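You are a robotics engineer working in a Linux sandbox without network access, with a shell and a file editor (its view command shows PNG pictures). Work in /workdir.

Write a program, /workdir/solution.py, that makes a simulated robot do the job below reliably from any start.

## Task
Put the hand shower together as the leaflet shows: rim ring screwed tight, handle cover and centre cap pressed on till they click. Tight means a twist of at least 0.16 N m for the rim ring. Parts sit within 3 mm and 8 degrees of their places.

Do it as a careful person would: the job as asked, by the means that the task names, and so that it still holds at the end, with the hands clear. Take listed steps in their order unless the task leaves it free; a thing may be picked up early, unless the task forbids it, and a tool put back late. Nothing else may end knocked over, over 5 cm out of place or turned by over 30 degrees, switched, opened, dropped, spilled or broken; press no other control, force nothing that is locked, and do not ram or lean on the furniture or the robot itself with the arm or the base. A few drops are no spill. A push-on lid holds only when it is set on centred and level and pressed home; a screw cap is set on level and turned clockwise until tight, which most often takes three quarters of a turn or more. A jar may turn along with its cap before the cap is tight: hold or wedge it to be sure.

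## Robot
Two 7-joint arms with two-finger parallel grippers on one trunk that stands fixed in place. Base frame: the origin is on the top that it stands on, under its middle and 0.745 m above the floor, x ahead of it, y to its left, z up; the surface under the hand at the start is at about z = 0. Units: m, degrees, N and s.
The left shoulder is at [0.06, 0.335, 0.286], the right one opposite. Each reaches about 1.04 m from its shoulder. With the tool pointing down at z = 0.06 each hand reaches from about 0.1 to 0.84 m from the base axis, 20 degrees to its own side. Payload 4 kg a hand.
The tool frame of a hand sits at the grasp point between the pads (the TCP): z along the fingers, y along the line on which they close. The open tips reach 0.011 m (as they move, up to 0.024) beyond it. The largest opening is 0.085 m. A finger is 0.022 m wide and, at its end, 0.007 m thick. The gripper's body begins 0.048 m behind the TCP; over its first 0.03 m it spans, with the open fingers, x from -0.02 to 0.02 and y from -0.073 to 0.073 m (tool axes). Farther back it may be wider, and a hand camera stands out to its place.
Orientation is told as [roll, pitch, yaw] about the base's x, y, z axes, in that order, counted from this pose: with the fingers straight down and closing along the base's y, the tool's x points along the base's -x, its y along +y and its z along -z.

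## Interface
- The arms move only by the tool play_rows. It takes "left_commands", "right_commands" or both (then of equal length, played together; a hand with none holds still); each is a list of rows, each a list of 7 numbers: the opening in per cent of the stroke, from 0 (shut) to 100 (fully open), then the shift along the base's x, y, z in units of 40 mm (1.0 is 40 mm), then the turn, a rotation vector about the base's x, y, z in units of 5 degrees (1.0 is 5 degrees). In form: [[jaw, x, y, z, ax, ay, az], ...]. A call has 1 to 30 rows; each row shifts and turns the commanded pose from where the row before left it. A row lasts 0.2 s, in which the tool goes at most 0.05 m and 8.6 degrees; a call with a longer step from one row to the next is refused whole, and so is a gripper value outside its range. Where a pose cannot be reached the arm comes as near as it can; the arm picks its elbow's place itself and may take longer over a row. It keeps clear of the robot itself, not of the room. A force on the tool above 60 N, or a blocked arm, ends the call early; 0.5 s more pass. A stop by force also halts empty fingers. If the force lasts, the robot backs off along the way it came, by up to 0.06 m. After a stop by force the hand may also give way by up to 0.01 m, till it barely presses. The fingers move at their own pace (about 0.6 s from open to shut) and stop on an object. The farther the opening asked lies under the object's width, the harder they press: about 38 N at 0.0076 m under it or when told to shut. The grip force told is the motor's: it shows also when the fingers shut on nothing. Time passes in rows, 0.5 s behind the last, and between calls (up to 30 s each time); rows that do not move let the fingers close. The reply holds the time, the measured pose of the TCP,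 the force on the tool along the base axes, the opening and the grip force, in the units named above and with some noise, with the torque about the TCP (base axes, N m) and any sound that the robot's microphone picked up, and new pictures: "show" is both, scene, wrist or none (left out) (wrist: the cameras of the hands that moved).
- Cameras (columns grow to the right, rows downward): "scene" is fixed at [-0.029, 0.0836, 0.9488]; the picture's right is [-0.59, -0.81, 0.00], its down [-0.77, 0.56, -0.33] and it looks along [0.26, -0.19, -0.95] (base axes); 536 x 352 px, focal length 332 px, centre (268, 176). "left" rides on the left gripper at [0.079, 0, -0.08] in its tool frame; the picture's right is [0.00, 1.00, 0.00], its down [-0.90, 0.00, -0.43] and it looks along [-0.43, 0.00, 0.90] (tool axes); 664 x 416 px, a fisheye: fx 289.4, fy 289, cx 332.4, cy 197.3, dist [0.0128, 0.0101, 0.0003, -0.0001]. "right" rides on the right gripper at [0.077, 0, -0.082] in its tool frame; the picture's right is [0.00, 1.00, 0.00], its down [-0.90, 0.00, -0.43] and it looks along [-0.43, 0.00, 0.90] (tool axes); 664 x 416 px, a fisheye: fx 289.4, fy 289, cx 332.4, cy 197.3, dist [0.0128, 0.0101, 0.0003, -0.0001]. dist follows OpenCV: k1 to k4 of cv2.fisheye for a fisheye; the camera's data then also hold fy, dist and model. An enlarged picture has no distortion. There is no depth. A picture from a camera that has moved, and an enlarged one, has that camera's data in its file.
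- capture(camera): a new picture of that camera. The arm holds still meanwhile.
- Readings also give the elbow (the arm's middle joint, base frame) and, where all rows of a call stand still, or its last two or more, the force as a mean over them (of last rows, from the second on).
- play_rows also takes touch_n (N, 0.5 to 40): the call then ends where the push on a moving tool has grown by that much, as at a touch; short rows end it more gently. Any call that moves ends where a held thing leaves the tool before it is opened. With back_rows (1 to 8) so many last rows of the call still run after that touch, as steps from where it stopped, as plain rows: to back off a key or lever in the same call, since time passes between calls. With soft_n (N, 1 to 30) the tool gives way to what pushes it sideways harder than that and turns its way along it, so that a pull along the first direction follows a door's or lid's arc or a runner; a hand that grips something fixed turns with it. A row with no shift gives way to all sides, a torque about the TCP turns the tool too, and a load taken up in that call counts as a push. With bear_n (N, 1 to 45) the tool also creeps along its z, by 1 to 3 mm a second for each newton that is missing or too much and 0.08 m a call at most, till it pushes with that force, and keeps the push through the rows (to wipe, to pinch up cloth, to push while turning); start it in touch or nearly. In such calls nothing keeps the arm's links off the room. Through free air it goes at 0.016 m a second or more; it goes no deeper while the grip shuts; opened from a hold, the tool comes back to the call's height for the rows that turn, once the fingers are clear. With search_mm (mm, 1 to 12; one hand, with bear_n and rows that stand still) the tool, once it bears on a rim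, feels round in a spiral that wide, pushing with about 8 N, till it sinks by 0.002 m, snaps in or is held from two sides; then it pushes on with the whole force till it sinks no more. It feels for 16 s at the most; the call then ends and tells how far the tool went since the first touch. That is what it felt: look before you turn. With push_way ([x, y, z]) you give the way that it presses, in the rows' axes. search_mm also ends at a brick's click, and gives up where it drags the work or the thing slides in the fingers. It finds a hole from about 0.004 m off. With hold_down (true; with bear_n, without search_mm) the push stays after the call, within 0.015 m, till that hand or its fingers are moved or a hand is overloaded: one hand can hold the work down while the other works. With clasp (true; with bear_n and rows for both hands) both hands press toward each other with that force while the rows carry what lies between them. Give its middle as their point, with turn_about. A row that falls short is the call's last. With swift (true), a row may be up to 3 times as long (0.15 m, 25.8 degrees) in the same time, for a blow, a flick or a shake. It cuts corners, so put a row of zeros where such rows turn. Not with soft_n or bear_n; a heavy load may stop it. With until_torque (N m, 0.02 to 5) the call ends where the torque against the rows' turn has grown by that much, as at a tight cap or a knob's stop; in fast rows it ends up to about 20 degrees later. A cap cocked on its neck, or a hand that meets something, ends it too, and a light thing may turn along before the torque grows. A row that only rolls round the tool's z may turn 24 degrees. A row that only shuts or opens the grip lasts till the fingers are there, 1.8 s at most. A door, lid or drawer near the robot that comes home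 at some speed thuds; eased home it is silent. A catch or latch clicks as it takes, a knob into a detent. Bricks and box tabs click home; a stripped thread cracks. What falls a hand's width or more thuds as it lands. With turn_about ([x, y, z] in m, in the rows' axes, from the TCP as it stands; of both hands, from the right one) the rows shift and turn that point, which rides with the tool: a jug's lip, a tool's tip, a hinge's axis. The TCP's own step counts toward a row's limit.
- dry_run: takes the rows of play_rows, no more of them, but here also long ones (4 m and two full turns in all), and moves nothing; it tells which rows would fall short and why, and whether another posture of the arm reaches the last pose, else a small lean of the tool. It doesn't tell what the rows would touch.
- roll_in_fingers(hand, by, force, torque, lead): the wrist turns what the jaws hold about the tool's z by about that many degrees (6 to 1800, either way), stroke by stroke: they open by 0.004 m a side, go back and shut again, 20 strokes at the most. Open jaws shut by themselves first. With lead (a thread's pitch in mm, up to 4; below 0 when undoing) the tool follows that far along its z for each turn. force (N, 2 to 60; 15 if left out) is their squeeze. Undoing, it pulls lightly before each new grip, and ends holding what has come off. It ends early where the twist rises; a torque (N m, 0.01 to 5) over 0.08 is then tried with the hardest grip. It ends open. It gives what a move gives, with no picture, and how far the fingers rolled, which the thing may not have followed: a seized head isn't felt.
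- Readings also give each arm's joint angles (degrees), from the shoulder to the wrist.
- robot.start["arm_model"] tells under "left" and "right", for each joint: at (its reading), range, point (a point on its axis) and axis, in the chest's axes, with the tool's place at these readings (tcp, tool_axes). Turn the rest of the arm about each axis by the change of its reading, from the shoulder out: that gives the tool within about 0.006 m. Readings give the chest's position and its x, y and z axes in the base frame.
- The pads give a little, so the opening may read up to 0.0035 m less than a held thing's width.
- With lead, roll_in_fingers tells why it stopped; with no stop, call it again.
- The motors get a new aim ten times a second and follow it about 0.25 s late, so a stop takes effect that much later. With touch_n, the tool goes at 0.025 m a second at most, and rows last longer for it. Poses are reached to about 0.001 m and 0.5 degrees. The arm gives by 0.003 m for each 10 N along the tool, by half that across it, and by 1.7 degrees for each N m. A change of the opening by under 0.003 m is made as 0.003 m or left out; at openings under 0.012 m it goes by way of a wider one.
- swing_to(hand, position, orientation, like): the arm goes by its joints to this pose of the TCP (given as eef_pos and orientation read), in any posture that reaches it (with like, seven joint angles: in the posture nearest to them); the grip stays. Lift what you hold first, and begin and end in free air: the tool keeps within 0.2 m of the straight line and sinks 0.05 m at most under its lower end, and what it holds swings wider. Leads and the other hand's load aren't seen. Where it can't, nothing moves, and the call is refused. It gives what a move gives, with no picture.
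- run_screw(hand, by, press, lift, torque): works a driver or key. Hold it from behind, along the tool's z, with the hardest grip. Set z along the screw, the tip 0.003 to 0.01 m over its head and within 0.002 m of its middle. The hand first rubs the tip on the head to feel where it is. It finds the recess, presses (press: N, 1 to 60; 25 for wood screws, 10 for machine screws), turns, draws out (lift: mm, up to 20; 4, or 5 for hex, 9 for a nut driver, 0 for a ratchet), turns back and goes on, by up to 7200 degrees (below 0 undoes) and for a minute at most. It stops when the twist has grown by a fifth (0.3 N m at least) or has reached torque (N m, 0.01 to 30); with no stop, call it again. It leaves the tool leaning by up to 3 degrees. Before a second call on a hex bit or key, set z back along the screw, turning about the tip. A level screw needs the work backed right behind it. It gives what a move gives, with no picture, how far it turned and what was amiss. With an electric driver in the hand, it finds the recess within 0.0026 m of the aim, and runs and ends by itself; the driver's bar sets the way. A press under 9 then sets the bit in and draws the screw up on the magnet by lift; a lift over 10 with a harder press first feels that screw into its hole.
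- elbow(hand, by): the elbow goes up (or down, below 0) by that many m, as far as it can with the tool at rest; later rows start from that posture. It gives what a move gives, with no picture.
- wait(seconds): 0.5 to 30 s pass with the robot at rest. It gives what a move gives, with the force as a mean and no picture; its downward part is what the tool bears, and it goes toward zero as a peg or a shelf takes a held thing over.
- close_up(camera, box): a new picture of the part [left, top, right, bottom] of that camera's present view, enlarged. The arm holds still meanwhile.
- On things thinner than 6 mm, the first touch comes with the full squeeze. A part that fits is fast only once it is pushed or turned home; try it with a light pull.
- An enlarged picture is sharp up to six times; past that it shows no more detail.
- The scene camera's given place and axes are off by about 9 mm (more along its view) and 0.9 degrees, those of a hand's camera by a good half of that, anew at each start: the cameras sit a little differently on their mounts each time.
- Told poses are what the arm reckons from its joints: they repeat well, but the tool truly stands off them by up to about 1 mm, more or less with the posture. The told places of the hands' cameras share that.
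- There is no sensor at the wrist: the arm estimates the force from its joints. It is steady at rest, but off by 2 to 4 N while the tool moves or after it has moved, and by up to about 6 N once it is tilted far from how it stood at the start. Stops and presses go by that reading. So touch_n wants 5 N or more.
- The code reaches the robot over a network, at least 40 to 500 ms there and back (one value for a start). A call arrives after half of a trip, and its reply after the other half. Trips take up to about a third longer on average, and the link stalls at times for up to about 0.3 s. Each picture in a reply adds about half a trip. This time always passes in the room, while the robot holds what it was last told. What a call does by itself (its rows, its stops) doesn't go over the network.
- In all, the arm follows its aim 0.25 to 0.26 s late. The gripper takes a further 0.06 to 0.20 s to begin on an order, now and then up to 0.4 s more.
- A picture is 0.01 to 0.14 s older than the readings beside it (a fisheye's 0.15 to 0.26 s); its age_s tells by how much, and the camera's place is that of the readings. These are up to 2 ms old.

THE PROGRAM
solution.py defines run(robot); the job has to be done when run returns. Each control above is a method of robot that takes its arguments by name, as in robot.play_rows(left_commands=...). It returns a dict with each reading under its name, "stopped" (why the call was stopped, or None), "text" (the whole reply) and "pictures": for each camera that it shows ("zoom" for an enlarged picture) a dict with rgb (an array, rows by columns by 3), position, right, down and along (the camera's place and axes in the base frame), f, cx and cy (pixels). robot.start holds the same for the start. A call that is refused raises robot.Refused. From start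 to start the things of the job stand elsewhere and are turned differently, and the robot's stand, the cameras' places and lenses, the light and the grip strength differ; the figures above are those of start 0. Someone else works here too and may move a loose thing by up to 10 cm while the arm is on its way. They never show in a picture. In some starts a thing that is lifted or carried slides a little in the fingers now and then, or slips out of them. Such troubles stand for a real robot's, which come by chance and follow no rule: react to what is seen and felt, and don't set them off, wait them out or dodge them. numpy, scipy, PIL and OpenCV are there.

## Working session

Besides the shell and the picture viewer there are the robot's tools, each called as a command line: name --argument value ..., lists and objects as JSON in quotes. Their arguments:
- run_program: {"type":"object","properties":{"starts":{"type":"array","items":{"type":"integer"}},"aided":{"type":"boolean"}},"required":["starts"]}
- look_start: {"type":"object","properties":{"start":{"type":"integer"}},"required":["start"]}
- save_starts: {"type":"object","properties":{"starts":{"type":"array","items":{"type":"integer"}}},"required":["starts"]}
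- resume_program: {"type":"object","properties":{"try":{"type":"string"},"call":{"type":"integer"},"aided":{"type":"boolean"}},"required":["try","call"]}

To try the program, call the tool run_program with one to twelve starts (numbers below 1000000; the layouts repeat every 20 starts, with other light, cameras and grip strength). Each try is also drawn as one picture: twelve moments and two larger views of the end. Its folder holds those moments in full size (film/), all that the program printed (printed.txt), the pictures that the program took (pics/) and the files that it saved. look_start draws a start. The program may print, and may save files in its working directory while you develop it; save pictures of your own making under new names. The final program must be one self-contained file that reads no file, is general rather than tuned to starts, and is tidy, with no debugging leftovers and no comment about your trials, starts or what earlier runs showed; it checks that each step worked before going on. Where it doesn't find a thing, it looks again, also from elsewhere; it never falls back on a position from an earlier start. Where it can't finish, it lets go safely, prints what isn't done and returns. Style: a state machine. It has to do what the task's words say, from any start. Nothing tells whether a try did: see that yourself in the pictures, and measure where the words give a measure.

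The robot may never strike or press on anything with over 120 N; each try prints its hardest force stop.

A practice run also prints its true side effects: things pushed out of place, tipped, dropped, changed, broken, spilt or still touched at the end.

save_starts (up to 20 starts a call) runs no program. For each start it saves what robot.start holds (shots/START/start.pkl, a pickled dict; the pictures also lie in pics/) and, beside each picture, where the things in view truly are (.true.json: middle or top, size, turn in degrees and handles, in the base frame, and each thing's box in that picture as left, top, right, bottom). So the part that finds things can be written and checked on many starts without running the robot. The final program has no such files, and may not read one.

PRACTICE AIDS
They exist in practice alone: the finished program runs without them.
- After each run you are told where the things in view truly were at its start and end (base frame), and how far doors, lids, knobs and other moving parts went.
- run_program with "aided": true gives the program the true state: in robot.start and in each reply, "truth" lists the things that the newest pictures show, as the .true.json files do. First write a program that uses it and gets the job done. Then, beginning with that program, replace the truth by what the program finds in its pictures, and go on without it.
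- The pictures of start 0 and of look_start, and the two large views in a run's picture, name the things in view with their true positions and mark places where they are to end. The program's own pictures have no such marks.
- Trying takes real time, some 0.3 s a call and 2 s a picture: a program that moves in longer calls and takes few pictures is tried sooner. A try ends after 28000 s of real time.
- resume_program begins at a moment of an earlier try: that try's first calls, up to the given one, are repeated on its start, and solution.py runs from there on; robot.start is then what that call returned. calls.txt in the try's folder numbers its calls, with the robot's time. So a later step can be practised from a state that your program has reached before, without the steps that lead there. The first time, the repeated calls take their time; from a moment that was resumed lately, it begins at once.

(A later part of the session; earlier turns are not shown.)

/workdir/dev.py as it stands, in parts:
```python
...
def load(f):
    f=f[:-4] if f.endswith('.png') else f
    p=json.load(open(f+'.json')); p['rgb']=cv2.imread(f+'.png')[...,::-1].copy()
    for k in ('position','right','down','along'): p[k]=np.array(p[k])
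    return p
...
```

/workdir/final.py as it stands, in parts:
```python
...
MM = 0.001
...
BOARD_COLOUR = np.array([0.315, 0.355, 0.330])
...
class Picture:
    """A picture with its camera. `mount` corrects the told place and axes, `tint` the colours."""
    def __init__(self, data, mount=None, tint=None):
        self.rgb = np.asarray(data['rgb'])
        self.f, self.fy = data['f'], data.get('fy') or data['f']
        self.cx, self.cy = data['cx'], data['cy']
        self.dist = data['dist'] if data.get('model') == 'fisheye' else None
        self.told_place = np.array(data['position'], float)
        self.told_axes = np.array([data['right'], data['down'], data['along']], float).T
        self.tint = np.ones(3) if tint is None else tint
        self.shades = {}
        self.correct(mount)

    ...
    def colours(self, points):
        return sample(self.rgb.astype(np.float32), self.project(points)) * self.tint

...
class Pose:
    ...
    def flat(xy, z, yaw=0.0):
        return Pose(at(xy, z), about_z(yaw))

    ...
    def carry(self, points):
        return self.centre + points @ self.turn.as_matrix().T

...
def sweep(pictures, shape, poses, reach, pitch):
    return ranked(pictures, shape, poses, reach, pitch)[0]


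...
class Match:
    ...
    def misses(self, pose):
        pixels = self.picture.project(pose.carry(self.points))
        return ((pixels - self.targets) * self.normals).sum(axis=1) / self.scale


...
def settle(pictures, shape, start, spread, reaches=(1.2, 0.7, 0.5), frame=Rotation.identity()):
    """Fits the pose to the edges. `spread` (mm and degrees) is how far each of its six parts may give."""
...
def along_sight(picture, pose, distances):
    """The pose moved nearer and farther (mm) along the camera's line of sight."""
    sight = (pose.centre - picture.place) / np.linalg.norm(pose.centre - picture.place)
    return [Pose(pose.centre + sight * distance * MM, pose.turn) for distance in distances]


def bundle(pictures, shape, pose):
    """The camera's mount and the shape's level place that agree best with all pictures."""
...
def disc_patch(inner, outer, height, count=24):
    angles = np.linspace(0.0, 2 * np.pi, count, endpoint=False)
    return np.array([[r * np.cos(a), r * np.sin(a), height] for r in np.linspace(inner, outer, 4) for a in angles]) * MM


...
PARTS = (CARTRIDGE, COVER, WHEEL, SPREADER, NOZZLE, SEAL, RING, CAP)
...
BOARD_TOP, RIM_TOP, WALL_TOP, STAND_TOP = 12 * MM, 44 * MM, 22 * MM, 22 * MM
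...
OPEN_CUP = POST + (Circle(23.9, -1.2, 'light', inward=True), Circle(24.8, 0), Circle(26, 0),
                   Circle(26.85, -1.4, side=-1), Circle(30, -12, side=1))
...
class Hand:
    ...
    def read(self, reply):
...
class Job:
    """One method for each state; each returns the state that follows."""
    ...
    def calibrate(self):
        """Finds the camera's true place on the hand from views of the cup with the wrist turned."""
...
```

```bash
cd /workdir && cat > t63.py <<'EOF'
import glob,sys,json,os
SRC=sys.argv[1] if len(sys.argv)>1 else 'src'
for f in sorted(glob.glob(SRC+'/[1-7]0_*.py')): exec(open(f).read(),globals())
def data(f):
    d=json.load(open(f[:-4]+'.json')); d['rgb']=cv2.imread(f)[...,::-1].copy(); return d
def pic(run,n,mount=None,tint=None): return Picture(data(glob.glob(f'runs/{run}/pics/{n:03d}_*.png')[0]),mount,tint)
def mm(v,d=1): return np.round(np.asarray(v)*1000,d).tolist()
def calib(run,ns,xy,yaw,verbose=True):
    ps=[pic(run,ns[0])]; cup=Pose.flat(xy,RIM_TOP,yaw)
    board=np.median(ps[0].colours(cup.carry(disc_patch(42,60,-32))),axis=0); tint=BOARD_COLOUR/(board/board.sum())
    cup=sweep(ps,OPEN_CUP,along_sight(ps[0],cup,(-10,0,10)),40,1.2); sight=cup.centre-ps[0].place
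    cup=Pose(cup.centre+sight*(RIM_TOP-cup.centre[2])/sight[2],cup.turn)
    ps+=[pic(run,n,None,tint) for n in ns[1:]]
    if verbose:
        for p in ps:
            r=sweep([p],OPEN_CUP,along_sight(p,cup,range(-15,16,3)),20,0.8); r2=sweep([p],OPEN_CUP,along_sight(p,r,range(-3,4)),1.2,0.2)
            s=settle([p],OPEN_CUP,r2,(2,2,2,0,0,0),(0.5,0.4)); print('   view',mm(r.centre),mm(s.pose.centre),'sup %.2f'%s.support,'cam',mm((s.pose.centre-p.place)@p.axes))
    mount,s=bundle(ps,OPEN_CUP,cup)
    each=[round(float((m.weights*(np.abs(m.misses(s.pose))<.35*MM)).mean()),2) for m in s.matches]
    if verbose: print(run,'mount',mm(mount[:3]),np.round(np.degrees(mount[3:]),2).tolist(),'cup',mm(s.pose.centre),'sup %.2f'%s.support,each)
    return mount,tint,s,ps
if __name__=='__main__':
    for run in ('057_start194','057_start190','057_start191'): calib(run,(12,14,17,19),(.3288,-.1308),-45)
    calib('057_start194',(30,32,35,37),(.3288,-.1308),-45)
EOF
python3 t63.py; grep -h "calibrate .* -> None" runs/049_start*/log.txt runs/050_start*/log.txt runs/056*/log.txt | sed -E 's/.*\| ([lr]) .*mount/\1/; s/TRUE.*//' | paste - - - | head -30;  grep -h "fit calibrate" runs/049_start*/log.txt runs/050_start*/log.txt runs/056*/log.txt | sed 's/.*sup=//' | sort | tr '\n' ' '
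```

```text
   view [328.4, -135.0, 58.8] [329.5, -135.4, 63.0] sup 0.84 cam [6.8, -59.9, 202.4]
   view [327.6, -130.7, 56.8] [327.6, -131.6, 56.7] sup 0.50 cam [2.1, 22.1, 137.3]
   view [327.4, -132.9, 56.8] [327.6, -133.3, 59.7] sup 0.51 cam [-1.7, 22.2, 134.1]
   view [329.7, -132.4, 56.9] [330.2, -132.7, 59.4] sup 0.54 cam [0.0, 17.0, 132.1]
057_start194 mount [-0.7, -7.2, 15.4] [-0.78, -0.12, 0.5] cup [328.2, -132.2, 44.0] sup 0.54 [0.56, 0.54, 0.52, 0.55]
   view [330.4, -132.4, 44.0] [330.2, -132.1, 41.1] sup 0.84 cam [0.8, -86.1, 213.5]
   view [327.6, -133.1, 41.4] [327.5, -133.4, 41.3] sup 0.92 cam [3.8, 10.7, 149.1]
   view [329.6, -132.6, 41.4] [329.6, -132.7, 41.4] sup 0.96 cam [1.3, 16.5, 151.8]
   view [329.0, -130.6, 41.4] [329.3, -130.7, 41.5] sup 0.93 cam [-5.3, 14.2, 150.5]
057_start190 mount [0.9, 2.8, -1.8] [0.17, -0.02, 0.49] cup [328.3, -131.9, 44.0] sup 0.91 [0.85, 0.91, 0.96, 0.93]
l [-5.1, -5.7, -3.4] [-0.23, 0.14, 0.38] 	r [1.8, 0.8, 10.6] [-0.09, -0.15, -0.05] 	l [0.7, -2.6, -0.7] [0.26, 0.13, -0.24] 
r [-3.1, 4.2, 4.2] [-0.41, -0.38, -0.32] 	l [2.3, 6.2, 2.7] [-0.18, 0.06, -0.6] 	r [-1.6, -3.0, 14.7] [0.17, -0.08, -0.05] 
l [-1.1, 0.8, 12.0] [-0.2, -0.09, -0.18] 	r [1.8, 0.4, 1.7] [0.35, 0.02, 0.02] 	l [-1.7, 4.0, -11.2] [-0.4, -0.11, 0.13] 
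r [-2.9, 2.4, 1.8] [0.12, -0.3, -0.3] 	l [-3.1, -0.3, 1.2] [0.29, -0.32, -0.23] 	r [1.4, 1.5, -12.9] [0.21, 0.3, 0.03] 
l [-2.1, -0.9, -4.9] [0.0, 0.11, 0.0] 	r [2.8, -1.4, -0.6] [-0.57, 0.07, -0.55] 	l [1.9, 4.5, 0.3] [-0.35, 0.06, 0.02] 
r [-3.8, -1.2, 0.3] [-0.27, -0.22, -0.11] 	l [-2.8, -0.4, 11.1] [-0.17, -0.7, -0.01] 	r [-0.3, -3.2, -7.8] [-0.42, -0.09, 0.16] 
l [5.1, -0.7, -0.7] [0.41, -0.19, 0.0] 	r [1.4, -4.7, 7.4] [0.3, -0.25, 0.04] 	l [0.5, -0.6, -1.5] [0.22, 0.32, 0.04] 
r [-3.2, -1.7, -7.6] [0.04, 0.37, 0.2] 	l [4.7, 3.5, -0.8] [0.12, 0.19, -0.09] 	r [-3.4, 2.2, -0.7] [0.31, 0.18, 0.17] 
l [2.0, 0.3, 9.0] [0.06, 0.34, 0.22] 	r [-0.5, 0.7, -0.8] [-0.22, -0.02, -0.12] 	l [-0.7, 1.2, 0.5] [0.2, -0.14, 0.54] 
r [0.7, 7.8, -1.6] [0.57, -0.14, 0.55] 	l [-4.8, 3.5, 2.0] [0.43, -0.02, -0.0] 	r [-6.7, -2.0, -2.8] [-0.12, -0.15, 0.13] 
l [5.4, 4.4, -9.8] [0.14, 0.57, -0.0] 	l [2.6, -4.2, 6.3] [-0.27, -0.02, -0.48] 	l [-0.7, 0.4, 1.1] [0.26, -0.03, -0.25] 
r [-1.6, -3.8, -1.8] [-0.03, 0.05, 0.11] 	l [-0.3, 2.6, -2.5] [-0.1, 0.2, 0.44] 	r [0.5, -1.2, -2.6] [-0.11, -0.33, 0.14] 
l [3.1, -6.1, 0.7] [-0.2, 0.44, 0.28] 	l [2.0, -5.0, 0.7] [-0.46, 0.23, -0.1] 	r [-2.7, 3.9, -2.5] [0.49, 0.24, 0.42] 
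l [-0.6, 0.6, -0.4] [-0.23, -0.07, -0.41] 	r [0.5, -2.3, -0.8] [0.39, 0.11, -0.24] 	l [2.6, 8.1, 4.8] [-0.13, -0.08, -0.01] 
r [-3.3, 3.1, 2.2] [0.09, -0.15, -0.55] 	l [7.6, 1.7, -0.6] [0.14, 0.57, -0.04] 	r [-3.4, 2.5, 11.5] [-0.5, -0.38, -0.03] 
l [-3.3, 5.9, 0.0] [0.14, -0.09, -0.13] 	r [-2.7, -4.1, -6.8] [-0.19, 0.05, 0.4] 	l [-2.1, -4.0, -6.1] [-0.09, -0.26, -0.12] 
r [0.1, 4.4, -2.3] [0.18, 0.03, -0.14] 		
0.69 0.73 0.78 0.79 0.80 0.84 0.84 0.85 0.85 0.85 0.85 0.85 0.86 0.86 0.87 0.87 0.87 0.87 0.87 0.87 0.87 0.87 0.87 0.87 0.87 0.87 0.88 0.88 0.88 0.88 0.89 0.89 0.89 0.89 0.89 0.89 0.89 0.89 0.89 0.90 0.90 0.90 0.90 0.90 0.91 0.91 0.91 0.91 0.91 Traceback (most recent call last):
  File "/workdir/t63.py", line 23, in <module>
    for run in ('057_start194','057_start190','057_start191'): calib(run,(12,14,17,19),(.3288,-.1308),-45)
                                                               ~~~~~^^^^^^^^^^^^^^^^^^^^^^^^^^^^^^^^^^^^^^
  File "/workdir/t63.py", line 13, in calib
    ps+=[pic(run,n,None,tint) for n in ns[1:]]
         ~~~^^^^^^^^^^^^^^^^^
  File "/workdir/t63.py", line 6, in pic
    def pic(run,n,mount=None,tint=None): return Picture(data(glob.glob(f'runs/{run}/pics/{n:03d}_*.png')[0]),mount,tint)
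                                                             ~~~~~~~~~~~~~~~~~~~~~~~~~~~~~~~~~~~~~~~~~~~^^^
IndexError: list index out of range
```

```bash
cd /workdir && nproc && cat > t64.py <<'EOF'
exec(open('t63.py').read().split("if __name__")[0])
import time
from multiprocessing import Pool
cv2.setNumThreads(1)
def sets():
    out=[]
    for r in sorted(glob.glob('runs/0[3-9]*_start*')):
        if '055_' in r or not os.path.isdir(r+'/pics'): continue
        fs=sorted(glob.glob(r+'/pics/*_zoom.png'))
        zs=[json.load(open(f[:-4]+'.json'))['position'][2] if os.path.exists(f[:-4]+'.json') else 0 for f in fs]
        out+=[fs[i:i+4] for i in range(len(fs)-3) if .262<zs[i]<.28 and all(.16<z<.18 for z in zs[i+1:i+4])][:2]
    return out
class H:
    """Replays the four views."""
    def __init__(s,fs,err): s.ds=[data(f) for f in fs]; s.tint=None; s.mount=None; s.err=err
    def azimuth(s,xy): return 0.
    def view(s,*a):
        d=dict(s.ds.pop(0)); ax=np.array([d['right'],d['down'],d['along']]).T
        ax=ax@Rotation.from_rotvec(s.err[3:]).inv().as_matrix()
        d['position']=np.array(d['position'])-ax@s.err[:3]; d['right'],d['down'],d['along']=ax.T
        return Picture(d,None,s.tint)
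def guess(fs):
    ds=[json.load(open(f[:-4]+'.json')) for f in fs[1:]]
    xy=np.mean([np.array(d['position'][:2])+.078*np.array(d['down'][:2])/np.linalg.norm(d['down'][:2]) for d in ds],axis=0)
    return Pose.flat(xy,RIM_TOP,0.)
LAST=[None]; _b=bundle
def bundle(*a): LAST[0]=_b(*a); return LAST[0]
def one(job):
    fs,err=job; j=Job.__new__(Job); j.hand=H(fs,err); j.todo=list(PARTS); j.body=guess(fs); j.look_from=lambda *a,**k:None
    t=time.process_time()
    try: j.calibrate()
    except Trouble: pass
    m,s=LAST[0]
    each=[float((x.weights*(np.abs(x.misses(s.pose))<.35*MM)).mean()) for x in s.matches]
    return m,s.support,each,s.pose.centre,time.process_time()-t
if __name__=='__main__':
    import pickle
    S=sets(); print(len(S),'sets')
    with Pool(int(os.environ.get('N',4))) as p: R=p.map(one,[(fs,np.zeros(6)) for fs in S])
    for fs,(m,sup,each,c,t) in zip(S,R): print(fs[0][5:-9].replace('/pics',''),mm(m[:3]),np.round(np.degrees(m[3:]),2).tolist(),'sup %.2f'%sup,np.round(each,2).tolist(),mm(c[:2]),'%.1fs'%t)
    pickle.dump((S,R),open(f'/tmp/cal_{SRC}.pkl','wb'))
EOF
OMP_NUM_THREADS=1 OPENBLAS_NUM_THREADS=1 python3 t64.py src
```

```text
2
33 sets
056_start200/012 [2.5, -4.6, 1.2] [-0.33, 0.02, 0.15] sup 0.88 [0.84, 0.82, 0.93, 0.94] [240.4, -25.3] 6.4s
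056_start200/029 [-2.7, 3.8, -2.5] [0.48, 0.26, 0.41] sup 0.86 [0.86, 0.9, 0.84, 0.86] [240.5, -25.1] 6.3s
056_start220/012 [-0.6, 0.7, -0.4] [-0.22, -0.08, -0.4] sup 0.91 [0.87, 0.86, 0.95, 0.95] [239.2, -24.9] 6.2s
056_start220/029 [0.8, -2.6, -0.4] [0.29, 0.01, -0.41] sup 0.88 [0.86, 0.91, 0.85, 0.89] [239.9, -24.8] 6.5s
056_start240/012 [2.7, 8.1, 4.8] [-0.13, -0.1, -0.0] sup 0.91 [0.87, 0.87, 0.93, 0.95] [240.7, -24.6] 6.5s
056_start240/029 [-3.3, 3.1, 2.2] [0.08, -0.15, -0.55] sup 0.90 [0.9, 0.94, 0.88, 0.89] [239.5, -26.1] 6.4s
056_start260/012 [7.6, 1.7, -0.6] [0.14, 0.56, -0.04] sup 0.91 [0.92, 0.89, 0.91, 0.91] [240.2, -25.1] 6.8s
056_start260/029 [-3.4, 2.5, 11.5] [-0.51, -0.38, -0.03] sup 0.88 [0.91, 0.92, 0.85, 0.86] [240.0, -25.6] 6.4s
056_start280/012 [-3.3, 5.9, 0.0] [0.13, -0.09, -0.13] sup 0.87 [0.81, 0.86, 0.9, 0.93] [240.0, -24.8] 6.0s
056_start280/031 [-2.7, -4.1, -6.8] [-0.19, 0.06, 0.4] sup 0.89 [0.88, 0.92, 0.87, 0.88] [239.8, -25.3] 6.3s
056_start300/012 [-2.2, -4.0, -6.0] [-0.09, -0.25, -0.12] sup 0.89 [0.84, 0.85, 0.93, 0.93] [239.7, -24.9] 6.4s
056_start300/029 [0.1, 4.4, -2.3] [0.18, 0.03, -0.13] sup 0.90 [0.88, 0.93, 0.9, 0.9] [239.9, -25.1] 6.3s
057_start190/012 [0.9, 2.8, -1.8] [0.16, -0.03, 0.49] sup 0.91 [0.85, 0.91, 0.96, 0.93] [328.3, -131.9] 6.1s
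057_start190/266 [1.5, -1.6, 1.5] [-0.29, -0.14, 0.15] sup 0.75 [0.47, 0.81, 0.89, 0.84] [328.6, -132.1] 6.1s
057_start191/012 [-5.0, 1.1, -0.4] [0.09, -0.04, 0.36] sup 0.88 [0.82, 0.88, 0.93, 0.88] [328.6, -129.1] 5.5s
057_start191/031 [3.0, 3.3, 1.0] [0.12, -0.15, 0.45] sup 0.90 [0.86, 0.98, 0.93, 0.84] [328.6, -130.5] 6.2s
057_start192/012 [-2.8, -4.4, 7.2] [-0.11, 0.07, 0.04] sup 0.90 [0.85, 0.85, 0.95, 0.94] [238.7, -124.8] 6.4s
057_start193/012 [2.6, 2.8, -1.8] [-0.67, 0.5, 0.56] sup 0.84 [0.8, 0.84, 0.83, 0.91] [240.9, -24.9] 6.0s
057_start194/012 [-0.6, -6.8, 16.5] [-0.68, -0.35, 0.14] sup 0.59 [0.8, 0.49, 0.46, 0.64] [328.9, -131.4] 5.1s
057_start194/030 [5.5, 2.2, 3.1] [-0.2, 0.15, -0.1] sup 0.90 [0.84, 0.97, 0.92, 0.86] [327.8, -131.5] 6.1s
057_start195/012 [-3.4, 3.4, -2.9] [0.07, -0.02, 0.39] sup 0.88 [0.78, 0.88, 0.92, 0.92] [328.4, -129.7] 5.8s
057_start195/069 [-1.6, 4.9, -0.4] [0.18, 0.1, 0.34] sup 0.88 [0.85, 0.91, 0.9, 0.85] [328.3, -130.6] 5.2s
057_start196/012 [0.2, -4.6, -7.6] [-0.17, 0.2, 0.26] sup 0.84 [0.74, 0.81, 0.88, 0.92] [239.8, -25.2] 6.2s
057_start203/012 [-7.7, 0.1, 1.3] [0.19, -0.52, -0.74] sup 0.90 [0.84, 0.91, 0.9, 0.96] [293.5, -165.9] 5.4s
057_start203/031 [3.6, 1.9, -11.6] [0.16, -0.18, -0.29] sup 0.88 [0.8, 0.95, 0.93, 0.83] [293.7, -165.7] 4.9s
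057_start205/012 [1.8, 7.6, 2.8] [0.22, 0.25, 1.01] sup 0.90 [0.88, 0.89, 0.91, 0.91] [328.9, -129.7] 5.4s
057_start205/030 [-0.9, 7.9, 2.7] [0.18, 0.01, -0.06] sup 0.89 [0.85, 0.93, 0.91, 0.85] [329.0, -130.5] 4.8s
057_start208/012 [-3.2, -5.1, 8.6] [-0.22, 0.06, -0.63] sup 0.91 [0.86, 0.91, 0.93, 0.94] [328.2, -130.5] 4.8s
057_start208/290 [2.8, -0.9, -6.4] [0.42, 0.25, 0.54] sup 0.81 [0.74, 0.89, 0.8, 0.8] [327.3, -131.8] 5.2s
057_start320/012 [2.3, -1.0, 1.7] [0.02, -0.08, -0.54] sup 0.88 [0.85, 0.82, 0.93, 0.92] [239.8, -26.0] 4.9s
057_start320/115 [2.9, -1.8, -0.7] [-0.12, 0.25, 0.02] sup 0.87 [0.82, 0.9, 0.86, 0.89] [240.1, -26.1] 5.2s
057_start340/012 [-2.9, 1.5, -0.2] [-0.02, 0.16, 0.38] sup 0.84 [0.84, 0.82, 0.78, 0.92] [238.2, -24.7] 5.2s
057_start340/122 [-5.6, 7.3, -12.7] [-0.08, 0.03, 0.84] sup 0.87 [0.85, 0.91, 0.86, 0.85] [240.1, -25.0] 4.7s
```

```bash
cd /workdir && ls && cmp solution.py final.py && diff -r src src_057 && echo same && wc -l src/* && cat build.sh
```

```text
__pycache__
build.sh
cal.pkl
collect_old.py
dev.py
ds.py
e.py
e1.py
ed.py
exp
exp.sh
final.py
flip037.py
keep_final_051.py
lg.sh
lg2.sh
lib0.py
m1.py
mont.py
op.py
pics
rl.py
runs
shots
solution.py
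src
src_032
src_036
src_041
src_044
src_051
src_057
src_try
start0
t1.py
t10.py
t11.py
t12.py
t13.py
t14.py
t15.py
t16.py
t17.py
t18.py
t19.py
t2.py
t20.py
t21.py
t22.py
t23.py
t24.py
t25.py
t26.py
t27.py
t28.py
t29.py
t3.py
t30.py
t31.py
t32.py
t33.py
t34.py
t35.py
t36.py
t37.py
t38.py
t39.py
t4.py
t40.py
t41.py
t42.py
t43.py
t44.py
t45.py
t46.py
t47.py
t48.py
t49.py
t5.py
t50.py
t6.py
t60.py
t61.py
t62.py
t63.py
t64.py
t7.py
t8.py
t9.py
tab.py
v
x1.npy
same
   46 src/10_core.py
  102 src/20_picture.py
  237 src/30_fit.py
  243 src/40_things.py
  206 src/50_hand.py
  223 src/60_plan.py
  688 src/70_job.py
  227 src/90_dev.py
 1972 total
#!/bin/sh
# ./build.sh [final | "DROPS=2; ASSIST=True"]
cd /workdir
cat src/[1-7]0_*.py > final.py
if [ "$1" = final ]; then cp final.py solution.py; else cat final.py src/90_dev.py | sed "s/^#MODE/$1/" > solution.py; fi
python3 -m py_compile solution.py && wc -l solution.py
```

```bash
cd /workdir && cat src/30_fit.py && cat t64.py
```

```text
# ---------------------------------------------------------------- fitting shapes to pictures

@dataclass(frozen=True)
class Pose:
    centre: np.ndarray
    turn: Rotation

    @staticmethod
    def flat(xy, z, yaw=0.0):
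        return Pose(at(xy, z), about_z(yaw))

    @property
    def yaw(self):
        return bearing(self.turn.apply([1.0, 0.0, 0.0]))

    @property
    def up(self):
        return self.turn.apply([0.0, 0.0, 1.0])

    @property
    def tilt(self):
        return float(np.degrees(np.arccos(np.clip(self.up[2], -1.0, 1.0))))

    @property
    def slant(self):
        """The tilt of a thing that counts as level either way up."""
        return min(self.tilt, 180.0 - self.tilt)

    def carry(self, points):
        return self.centre + points @ self.turn.as_matrix().T

    def local(self, points):
        return (points - self.centre) @ self.turn.as_matrix()

    def xy(self, u, v):
        return self.carry(np.array([u, v, 0.0]) * MM)[:2]

    def nudged(self, change, frame):
        """Shifted by change[:3] and turned by change[3:] (degrees), both in the axes of `frame`."""
        return Pose(self.centre + frame.apply(change[:3]),
                    Rotation.from_rotvec(frame.apply(change[3:]), degrees=True) * self.turn)


@dataclass(frozen=True)
class Circle:
    """A level circle (mm). With `side` 1 or -1, only the half toward or away from the camera."""
    radius: float
    height: float
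    shade: str = 'any'
    side: int = 0
    inward: bool = False

    def trace(self, eye):
        angles = np.linspace(0.0, 2 * np.pi, int(np.clip(4 * self.radius, 32, 90)), endpoint=False)
        out = np.stack([np.cos(angles), np.sin(angles), 0 * angles], axis=1)
        points = (self.radius * out + [0.0, 0.0, self.height]) * MM
        sight = eye - points
        facing = (out * sight).sum(axis=1) / np.linalg.norm(sight, axis=1)
        keep = self.side * facing >= 0.05 * abs(self.side)
        return points[keep], np.cross([0.0, 0.0, -1.0 if self.inward else 1.0], out[keep])


@dataclass(frozen=True)
class Line:
    """A straight edge (mm); its shade falls toward its right."""
    start: tuple
    end: tuple
    shade: str = 'any'
    count: int = 30

    def trace(self, eye):
        points = np.linspace(self.start, self.end, self.count) * MM
        return points, np.tile((points[-1] - points[0]) / np.linalg.norm(points[-1] - points[0]), (self.count, 1))


@dataclass(frozen=True)
class Outline:
    """The silhouette of the convex body with these corners (mm)."""
    corners: np.ndarray
    shade: str
    count: int = 140

    def trace(self, eye):
        corners = self.corners * MM
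        back = eye / np.linalg.norm(eye)
        right = np.cross([0.3, 0.9, 0.1], back)
        right /= np.linalg.norm(right)
        rays = corners - eye
        flat = rays @ np.stack([right, np.cross(back, right)], axis=1) / -(rays @ back)[:, None]
        order = ConvexHull(flat).vertices
        loop = np.append(order, order[0])
        run = np.append(0.0, np.cumsum(np.linalg.norm(np.diff(flat[loop], axis=0), axis=1)))
        stops = (np.arange(self.count) + 0.5) / self.count * run[-1]
        side = np.searchsorted(run, stops) - 1
        along = np.diff(corners[loop], axis=0)[side]
        share = (stops - run[side]) / np.diff(run)[side]
        return corners[loop][side] + share[:, None] * along, along / np.linalg.norm(along, axis=1, keepdims=True)


def drum(radius, low, high, axis=2):
    """Corners (mm) of a cylinder along the given axis."""
    angles = np.linspace(0.0, 2 * np.pi, 48, endpoint=False)
    ends = [np.stack([radius * np.cos(angles), radius * np.sin(angles), 0 * angles + h], axis=1) for h in (low, high)]
    return np.roll(np.vstack(ends), axis - 2, axis=1)


def traced(picture, edge, pose):
    """An edge's points in the shape's frame, their pixels, and its outward normals in the picture."""
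    points, tangents = edge.trace(pose.local(picture.place))
    pixels = picture.project(pose.carry(points))
    step = picture.project(pose.carry(points + 1e-5 * tangents)) - pixels
    normals = np.stack([-step[:, 1], step[:, 0]], axis=1) / (np.linalg.norm(step, axis=1, keepdims=True) + 1e-12)
    return points, pixels, normals


def keyed(normals, shade):
    """The normals in the form of that shade's edge field."""
    if shade != 'any':
        return normals
    return np.stack([normals[:, 0] ** 2 - normals[:, 1] ** 2, 2 * normals.prod(axis=1)], axis=1)


def ranked(pictures, shape, poses, reach, pitch):
    """Each pose at that place of a level grid (mm) where it lies best on the pictures' edges; the best pose first."""
    ticks = np.arange(-round(reach / pitch), round(reach / pitch) + 1) * pitch * MM
    shifts = np.stack([*np.meshgrid(ticks, ticks), np.zeros((len(ticks), len(ticks)))], axis=-1).reshape(-1, 3)
    score = np.zeros((len(poses), len(shifts)))
    for picture in pictures:
        sigma = float(np.clip(0.7 * pitch * MM * picture.scale(poses[0].centre), 1.0, 20.0))
        fields = {name: edge_field(picture.shade(name), sigma, name != 'any') for name in {e.shade for e in shape}}
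        limit = np.array(picture.rgb.shape[1::-1]) - 1
        for (index, pose), edge in product(enumerate(poses), shape):
            points, _, normals = traced(picture, edge, pose)
            pixels = picture.project(pose.carry(points[::2])[None] + shifts[:, None])
            column, row = np.moveaxis(np.clip(np.rint(pixels), 0, limit).astype(int), -1, 0)
            agreement = (fields[edge.shade][row, column] * keyed(normals[::2], edge.shade)).sum(axis=2)
            score[index] += (agreement * picture.shows(pixels)).sum(axis=1)
    return [Pose(poses[index].centre + shifts[score[index].argmax()], poses[index].turn) for index in np.argsort(-score.max(axis=1))]


def sweep(pictures, shape, poses, reach, pitch):
    return ranked(pictures, shape, poses, reach, pitch)[0]


@dataclass
class Match:
    """Points of a shape, and the edges of one picture that were found across from them."""
    picture: Picture
    points: np.ndarray
    normals: np.ndarray
    targets: np.ndarray
    weights: np.ndarray
    scale: float

    def misses(self, pose):
        pixels = self.picture.project(pose.carry(self.points))
        return ((pixels - self.targets) * self.normals).sum(axis=1) / self.scale


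def match(picture, shape, pose, reach):
    scale = float(np.clip(picture.scale(pose.centre), 0.1 / MM, 30 / MM))
    sigma = max(0.8, 0.15 * MM * scale)
    steps = np.arange(-np.ceil(2 * reach * scale) - 2, np.ceil(2 * reach * scale) + 3) / 2
    smooth = {name: blurred(picture.shade(name), sigma) for name in {e.shade for e in shape}}
    found = []
    for edge in shape:
        points, pixels, normals = traced(picture, edge, pose)
        profile = sample(smooth[edge.shade], pixels[:, None] + steps[None, :, None] * normals[:, None])
        slope = np.gradient(profile, axis=1) * 2 * np.hypot(sigma, 1.5)
        strength = np.linalg.norm(slope, axis=2) if edge.shade == 'any' else np.maximum(-slope[..., 0], 0.0)
        peaked = (strength[:, 1:-1] >= strength[:, :-2]) & (strength[:, 1:-1] > strength[:, 2:])
        merit = peaked * np.sqrt(strength[:, 1:-1]) * np.exp(-0.5 * (steps[1:-1] / (0.8 * reach * scale)) ** 2)
        index, rows = merit.argmax(axis=1) + 1, np.arange(len(points))
        before, peak, after = (strength[rows, index + k] for k in (-1, 0, 1))
        offset = steps[index] + np.clip(0.25 * (after - before) / (2 * peak - before - after + 1e-9), -0.5, 0.5)
        weights = ramp(peak, 0.012, 0.05) * (merit.max(axis=1) > 0) * picture.shows(pixels)
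        found.append((points, normals, pixels + offset[:, None] * normals, weights))
    return Match(picture, *(np.concatenate(column) for column in zip(*found)), scale)


@dataclass
class Sighting:
    pose: Pose
    support: float
    matches: list


def settle(pictures, shape, start, spread, reaches=(1.2, 0.7, 0.5), frame=Rotation.identity()):
    """Fits the pose to the edges. `spread` (mm and degrees) is how far each of its six parts may give."""
    spread = np.array(spread, float) * [MM, MM, MM, 1.0, 1.0, 1.0]
    free = spread > 0
    give = np.zeros(free.sum())

    def posed(values):
        change = np.zeros(6)
        change[free] = values * spread[free]
        return start.nudged(change, frame)

    for reach in reaches:
        matches = [match(picture, shape, posed(give), reach * MM) for picture in pictures]

        def misfit(values):
            pose = posed(values)
            return np.concatenate([m.misses(pose) * m.weights / (0.3 * reach * MM) for m in matches] + [values])

        give = least_squares(misfit, give, loss='cauchy', max_nfev=15).x
    pose = posed(give)
    close = [m.weights * (np.abs(m.misses(pose)) < max(0.35 * MM, 0.8 / m.scale)) for m in matches]
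    return Sighting(pose, float(np.concatenate(close).mean()), matches)


def along_sight(picture, pose, distances):
    """The pose moved nearer and farther (mm) along the camera's line of sight."""
    sight = (pose.centre - picture.place) / np.linalg.norm(pose.centre - picture.place)
    return [Pose(pose.centre + sight * distance * MM, pose.turn) for distance in distances]


def bundle(pictures, shape, pose):
    """The camera's mount and the shape's level place that agree best with all pictures."""
    matches = []
    for picture in pictures:
        rough = sweep([picture], shape, along_sight(picture, pose, range(-15, 16, 3)), 20, 0.8)
        rough = sweep([picture], shape, along_sight(picture, rough, range(-3, 4)), 1.2, 0.2)
        matches += settle([picture], shape, rough, (2, 2, 2, 0, 0, 0), (0.5, 0.4)).matches

    def misfit(values):
        for picture in pictures:
            picture.correct(values[:6])
        placed = Pose(pose.centre + at(values[6:], 0.0), pose.turn)
        return np.concatenate([m.misses(placed) * m.weights / MM for m in matches]
                              + [values[:3] / (4 * MM), values[3:6] / np.radians(0.5)])

    values = least_squares(misfit, np.zeros(8), loss='soft_l1', x_scale=MM).x
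    misfit(values)
    return values[:6], settle(pictures, shape, Pose(pose.centre + at(values[6:], 0.0), pose.turn), (1, 1, 0, 0, 0, 0), (0.5,))
exec(open('t63.py').read().split("if __name__")[0])
import time
from multiprocessing import Pool
cv2.setNumThreads(1)
def sets():
    out=[]
    for r in sorted(glob.glob('runs/0[3-9]*_start*')):
        if '055_' in r or not os.path.isdir(r+'/pics'): continue
        fs=sorted(glob.glob(r+'/pics/*_zoom.png'))
        zs=[json.load(open(f[:-4]+'.json'))['position'][2] if os.path.exists(f[:-4]+'.json') else 0 for f in fs]
        out+=[fs[i:i+4] for i in range(len(fs)-3) if .262<zs[i]<.28 and all(.16<z<.18 for z in zs[i+1:i+4])][:2]
    return out
class H:
    """Replays the four views."""
    def __init__(s,fs,err): s.ds=[data(f) for f in fs]; s.tint=None; s.mount=None; s.err=err
    def azimuth(s,xy): return 0.
    def view(s,*a):
        d=dict(s.ds.pop(0)); ax=np.array([d['right'],d['down'],d['along']]).T
        ax=ax@Rotation.from_rotvec(s.err[3:]).inv().as_matrix()
        d['position']=np.array(d['position'])-ax@s.err[:3]; d['right'],d['down'],d['along']=ax.T
        return Picture(d,None,s.tint)
def guess(fs):
    ds=[json.load(open(f[:-4]+'.json')) for f in fs[1:]]
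    xy=np.mean([np.array(d['position'][:2])+.078*np.array(d['down'][:2])/np.linalg.norm(d['down'][:2]) for d in ds],axis=0)
    return Pose.flat(xy,RIM_TOP,0.)
LAST=[None]; _b=bundle
def bundle(*a): LAST[0]=_b(*a); return LAST[0]
def one(job):
    fs,err=job; j=Job.__new__(Job); j.hand=H(fs,err); j.todo=list(PARTS); j.body=guess(fs); j.look_from=lambda *a,**k:None
    t=time.process_time()
    try: j.calibrate()
    except Trouble: pass
    m,s=LAST[0]
    each=[float((x.weights*(np.abs(x.misses(s.pose))<.35*MM)).mean()) for x in s.matches]
    return m,s.support,each,s.pose.centre,time.process_time()-t
if __name__=='__main__':
    import pickle
    S=sets(); print(len(S),'sets')
    with Pool(int(os.environ.get('N',4))) as p: R=p.map(one,[(fs,np.zeros(6)) for fs in S])
    for fs,(m,sup,each,c,t) in zip(S,R): print(fs[0][5:-9].replace('/pics',''),mm(m[:3]),np.round(np.degrees(m[3:]),2).tolist(),'sup %.2f'%sup,np.round(each,2).tolist(),mm(c[:2]),'%.1fs'%t)
    pickle.dump((S,R),open(f'/tmp/cal_{SRC}.pkl','wb'))
```

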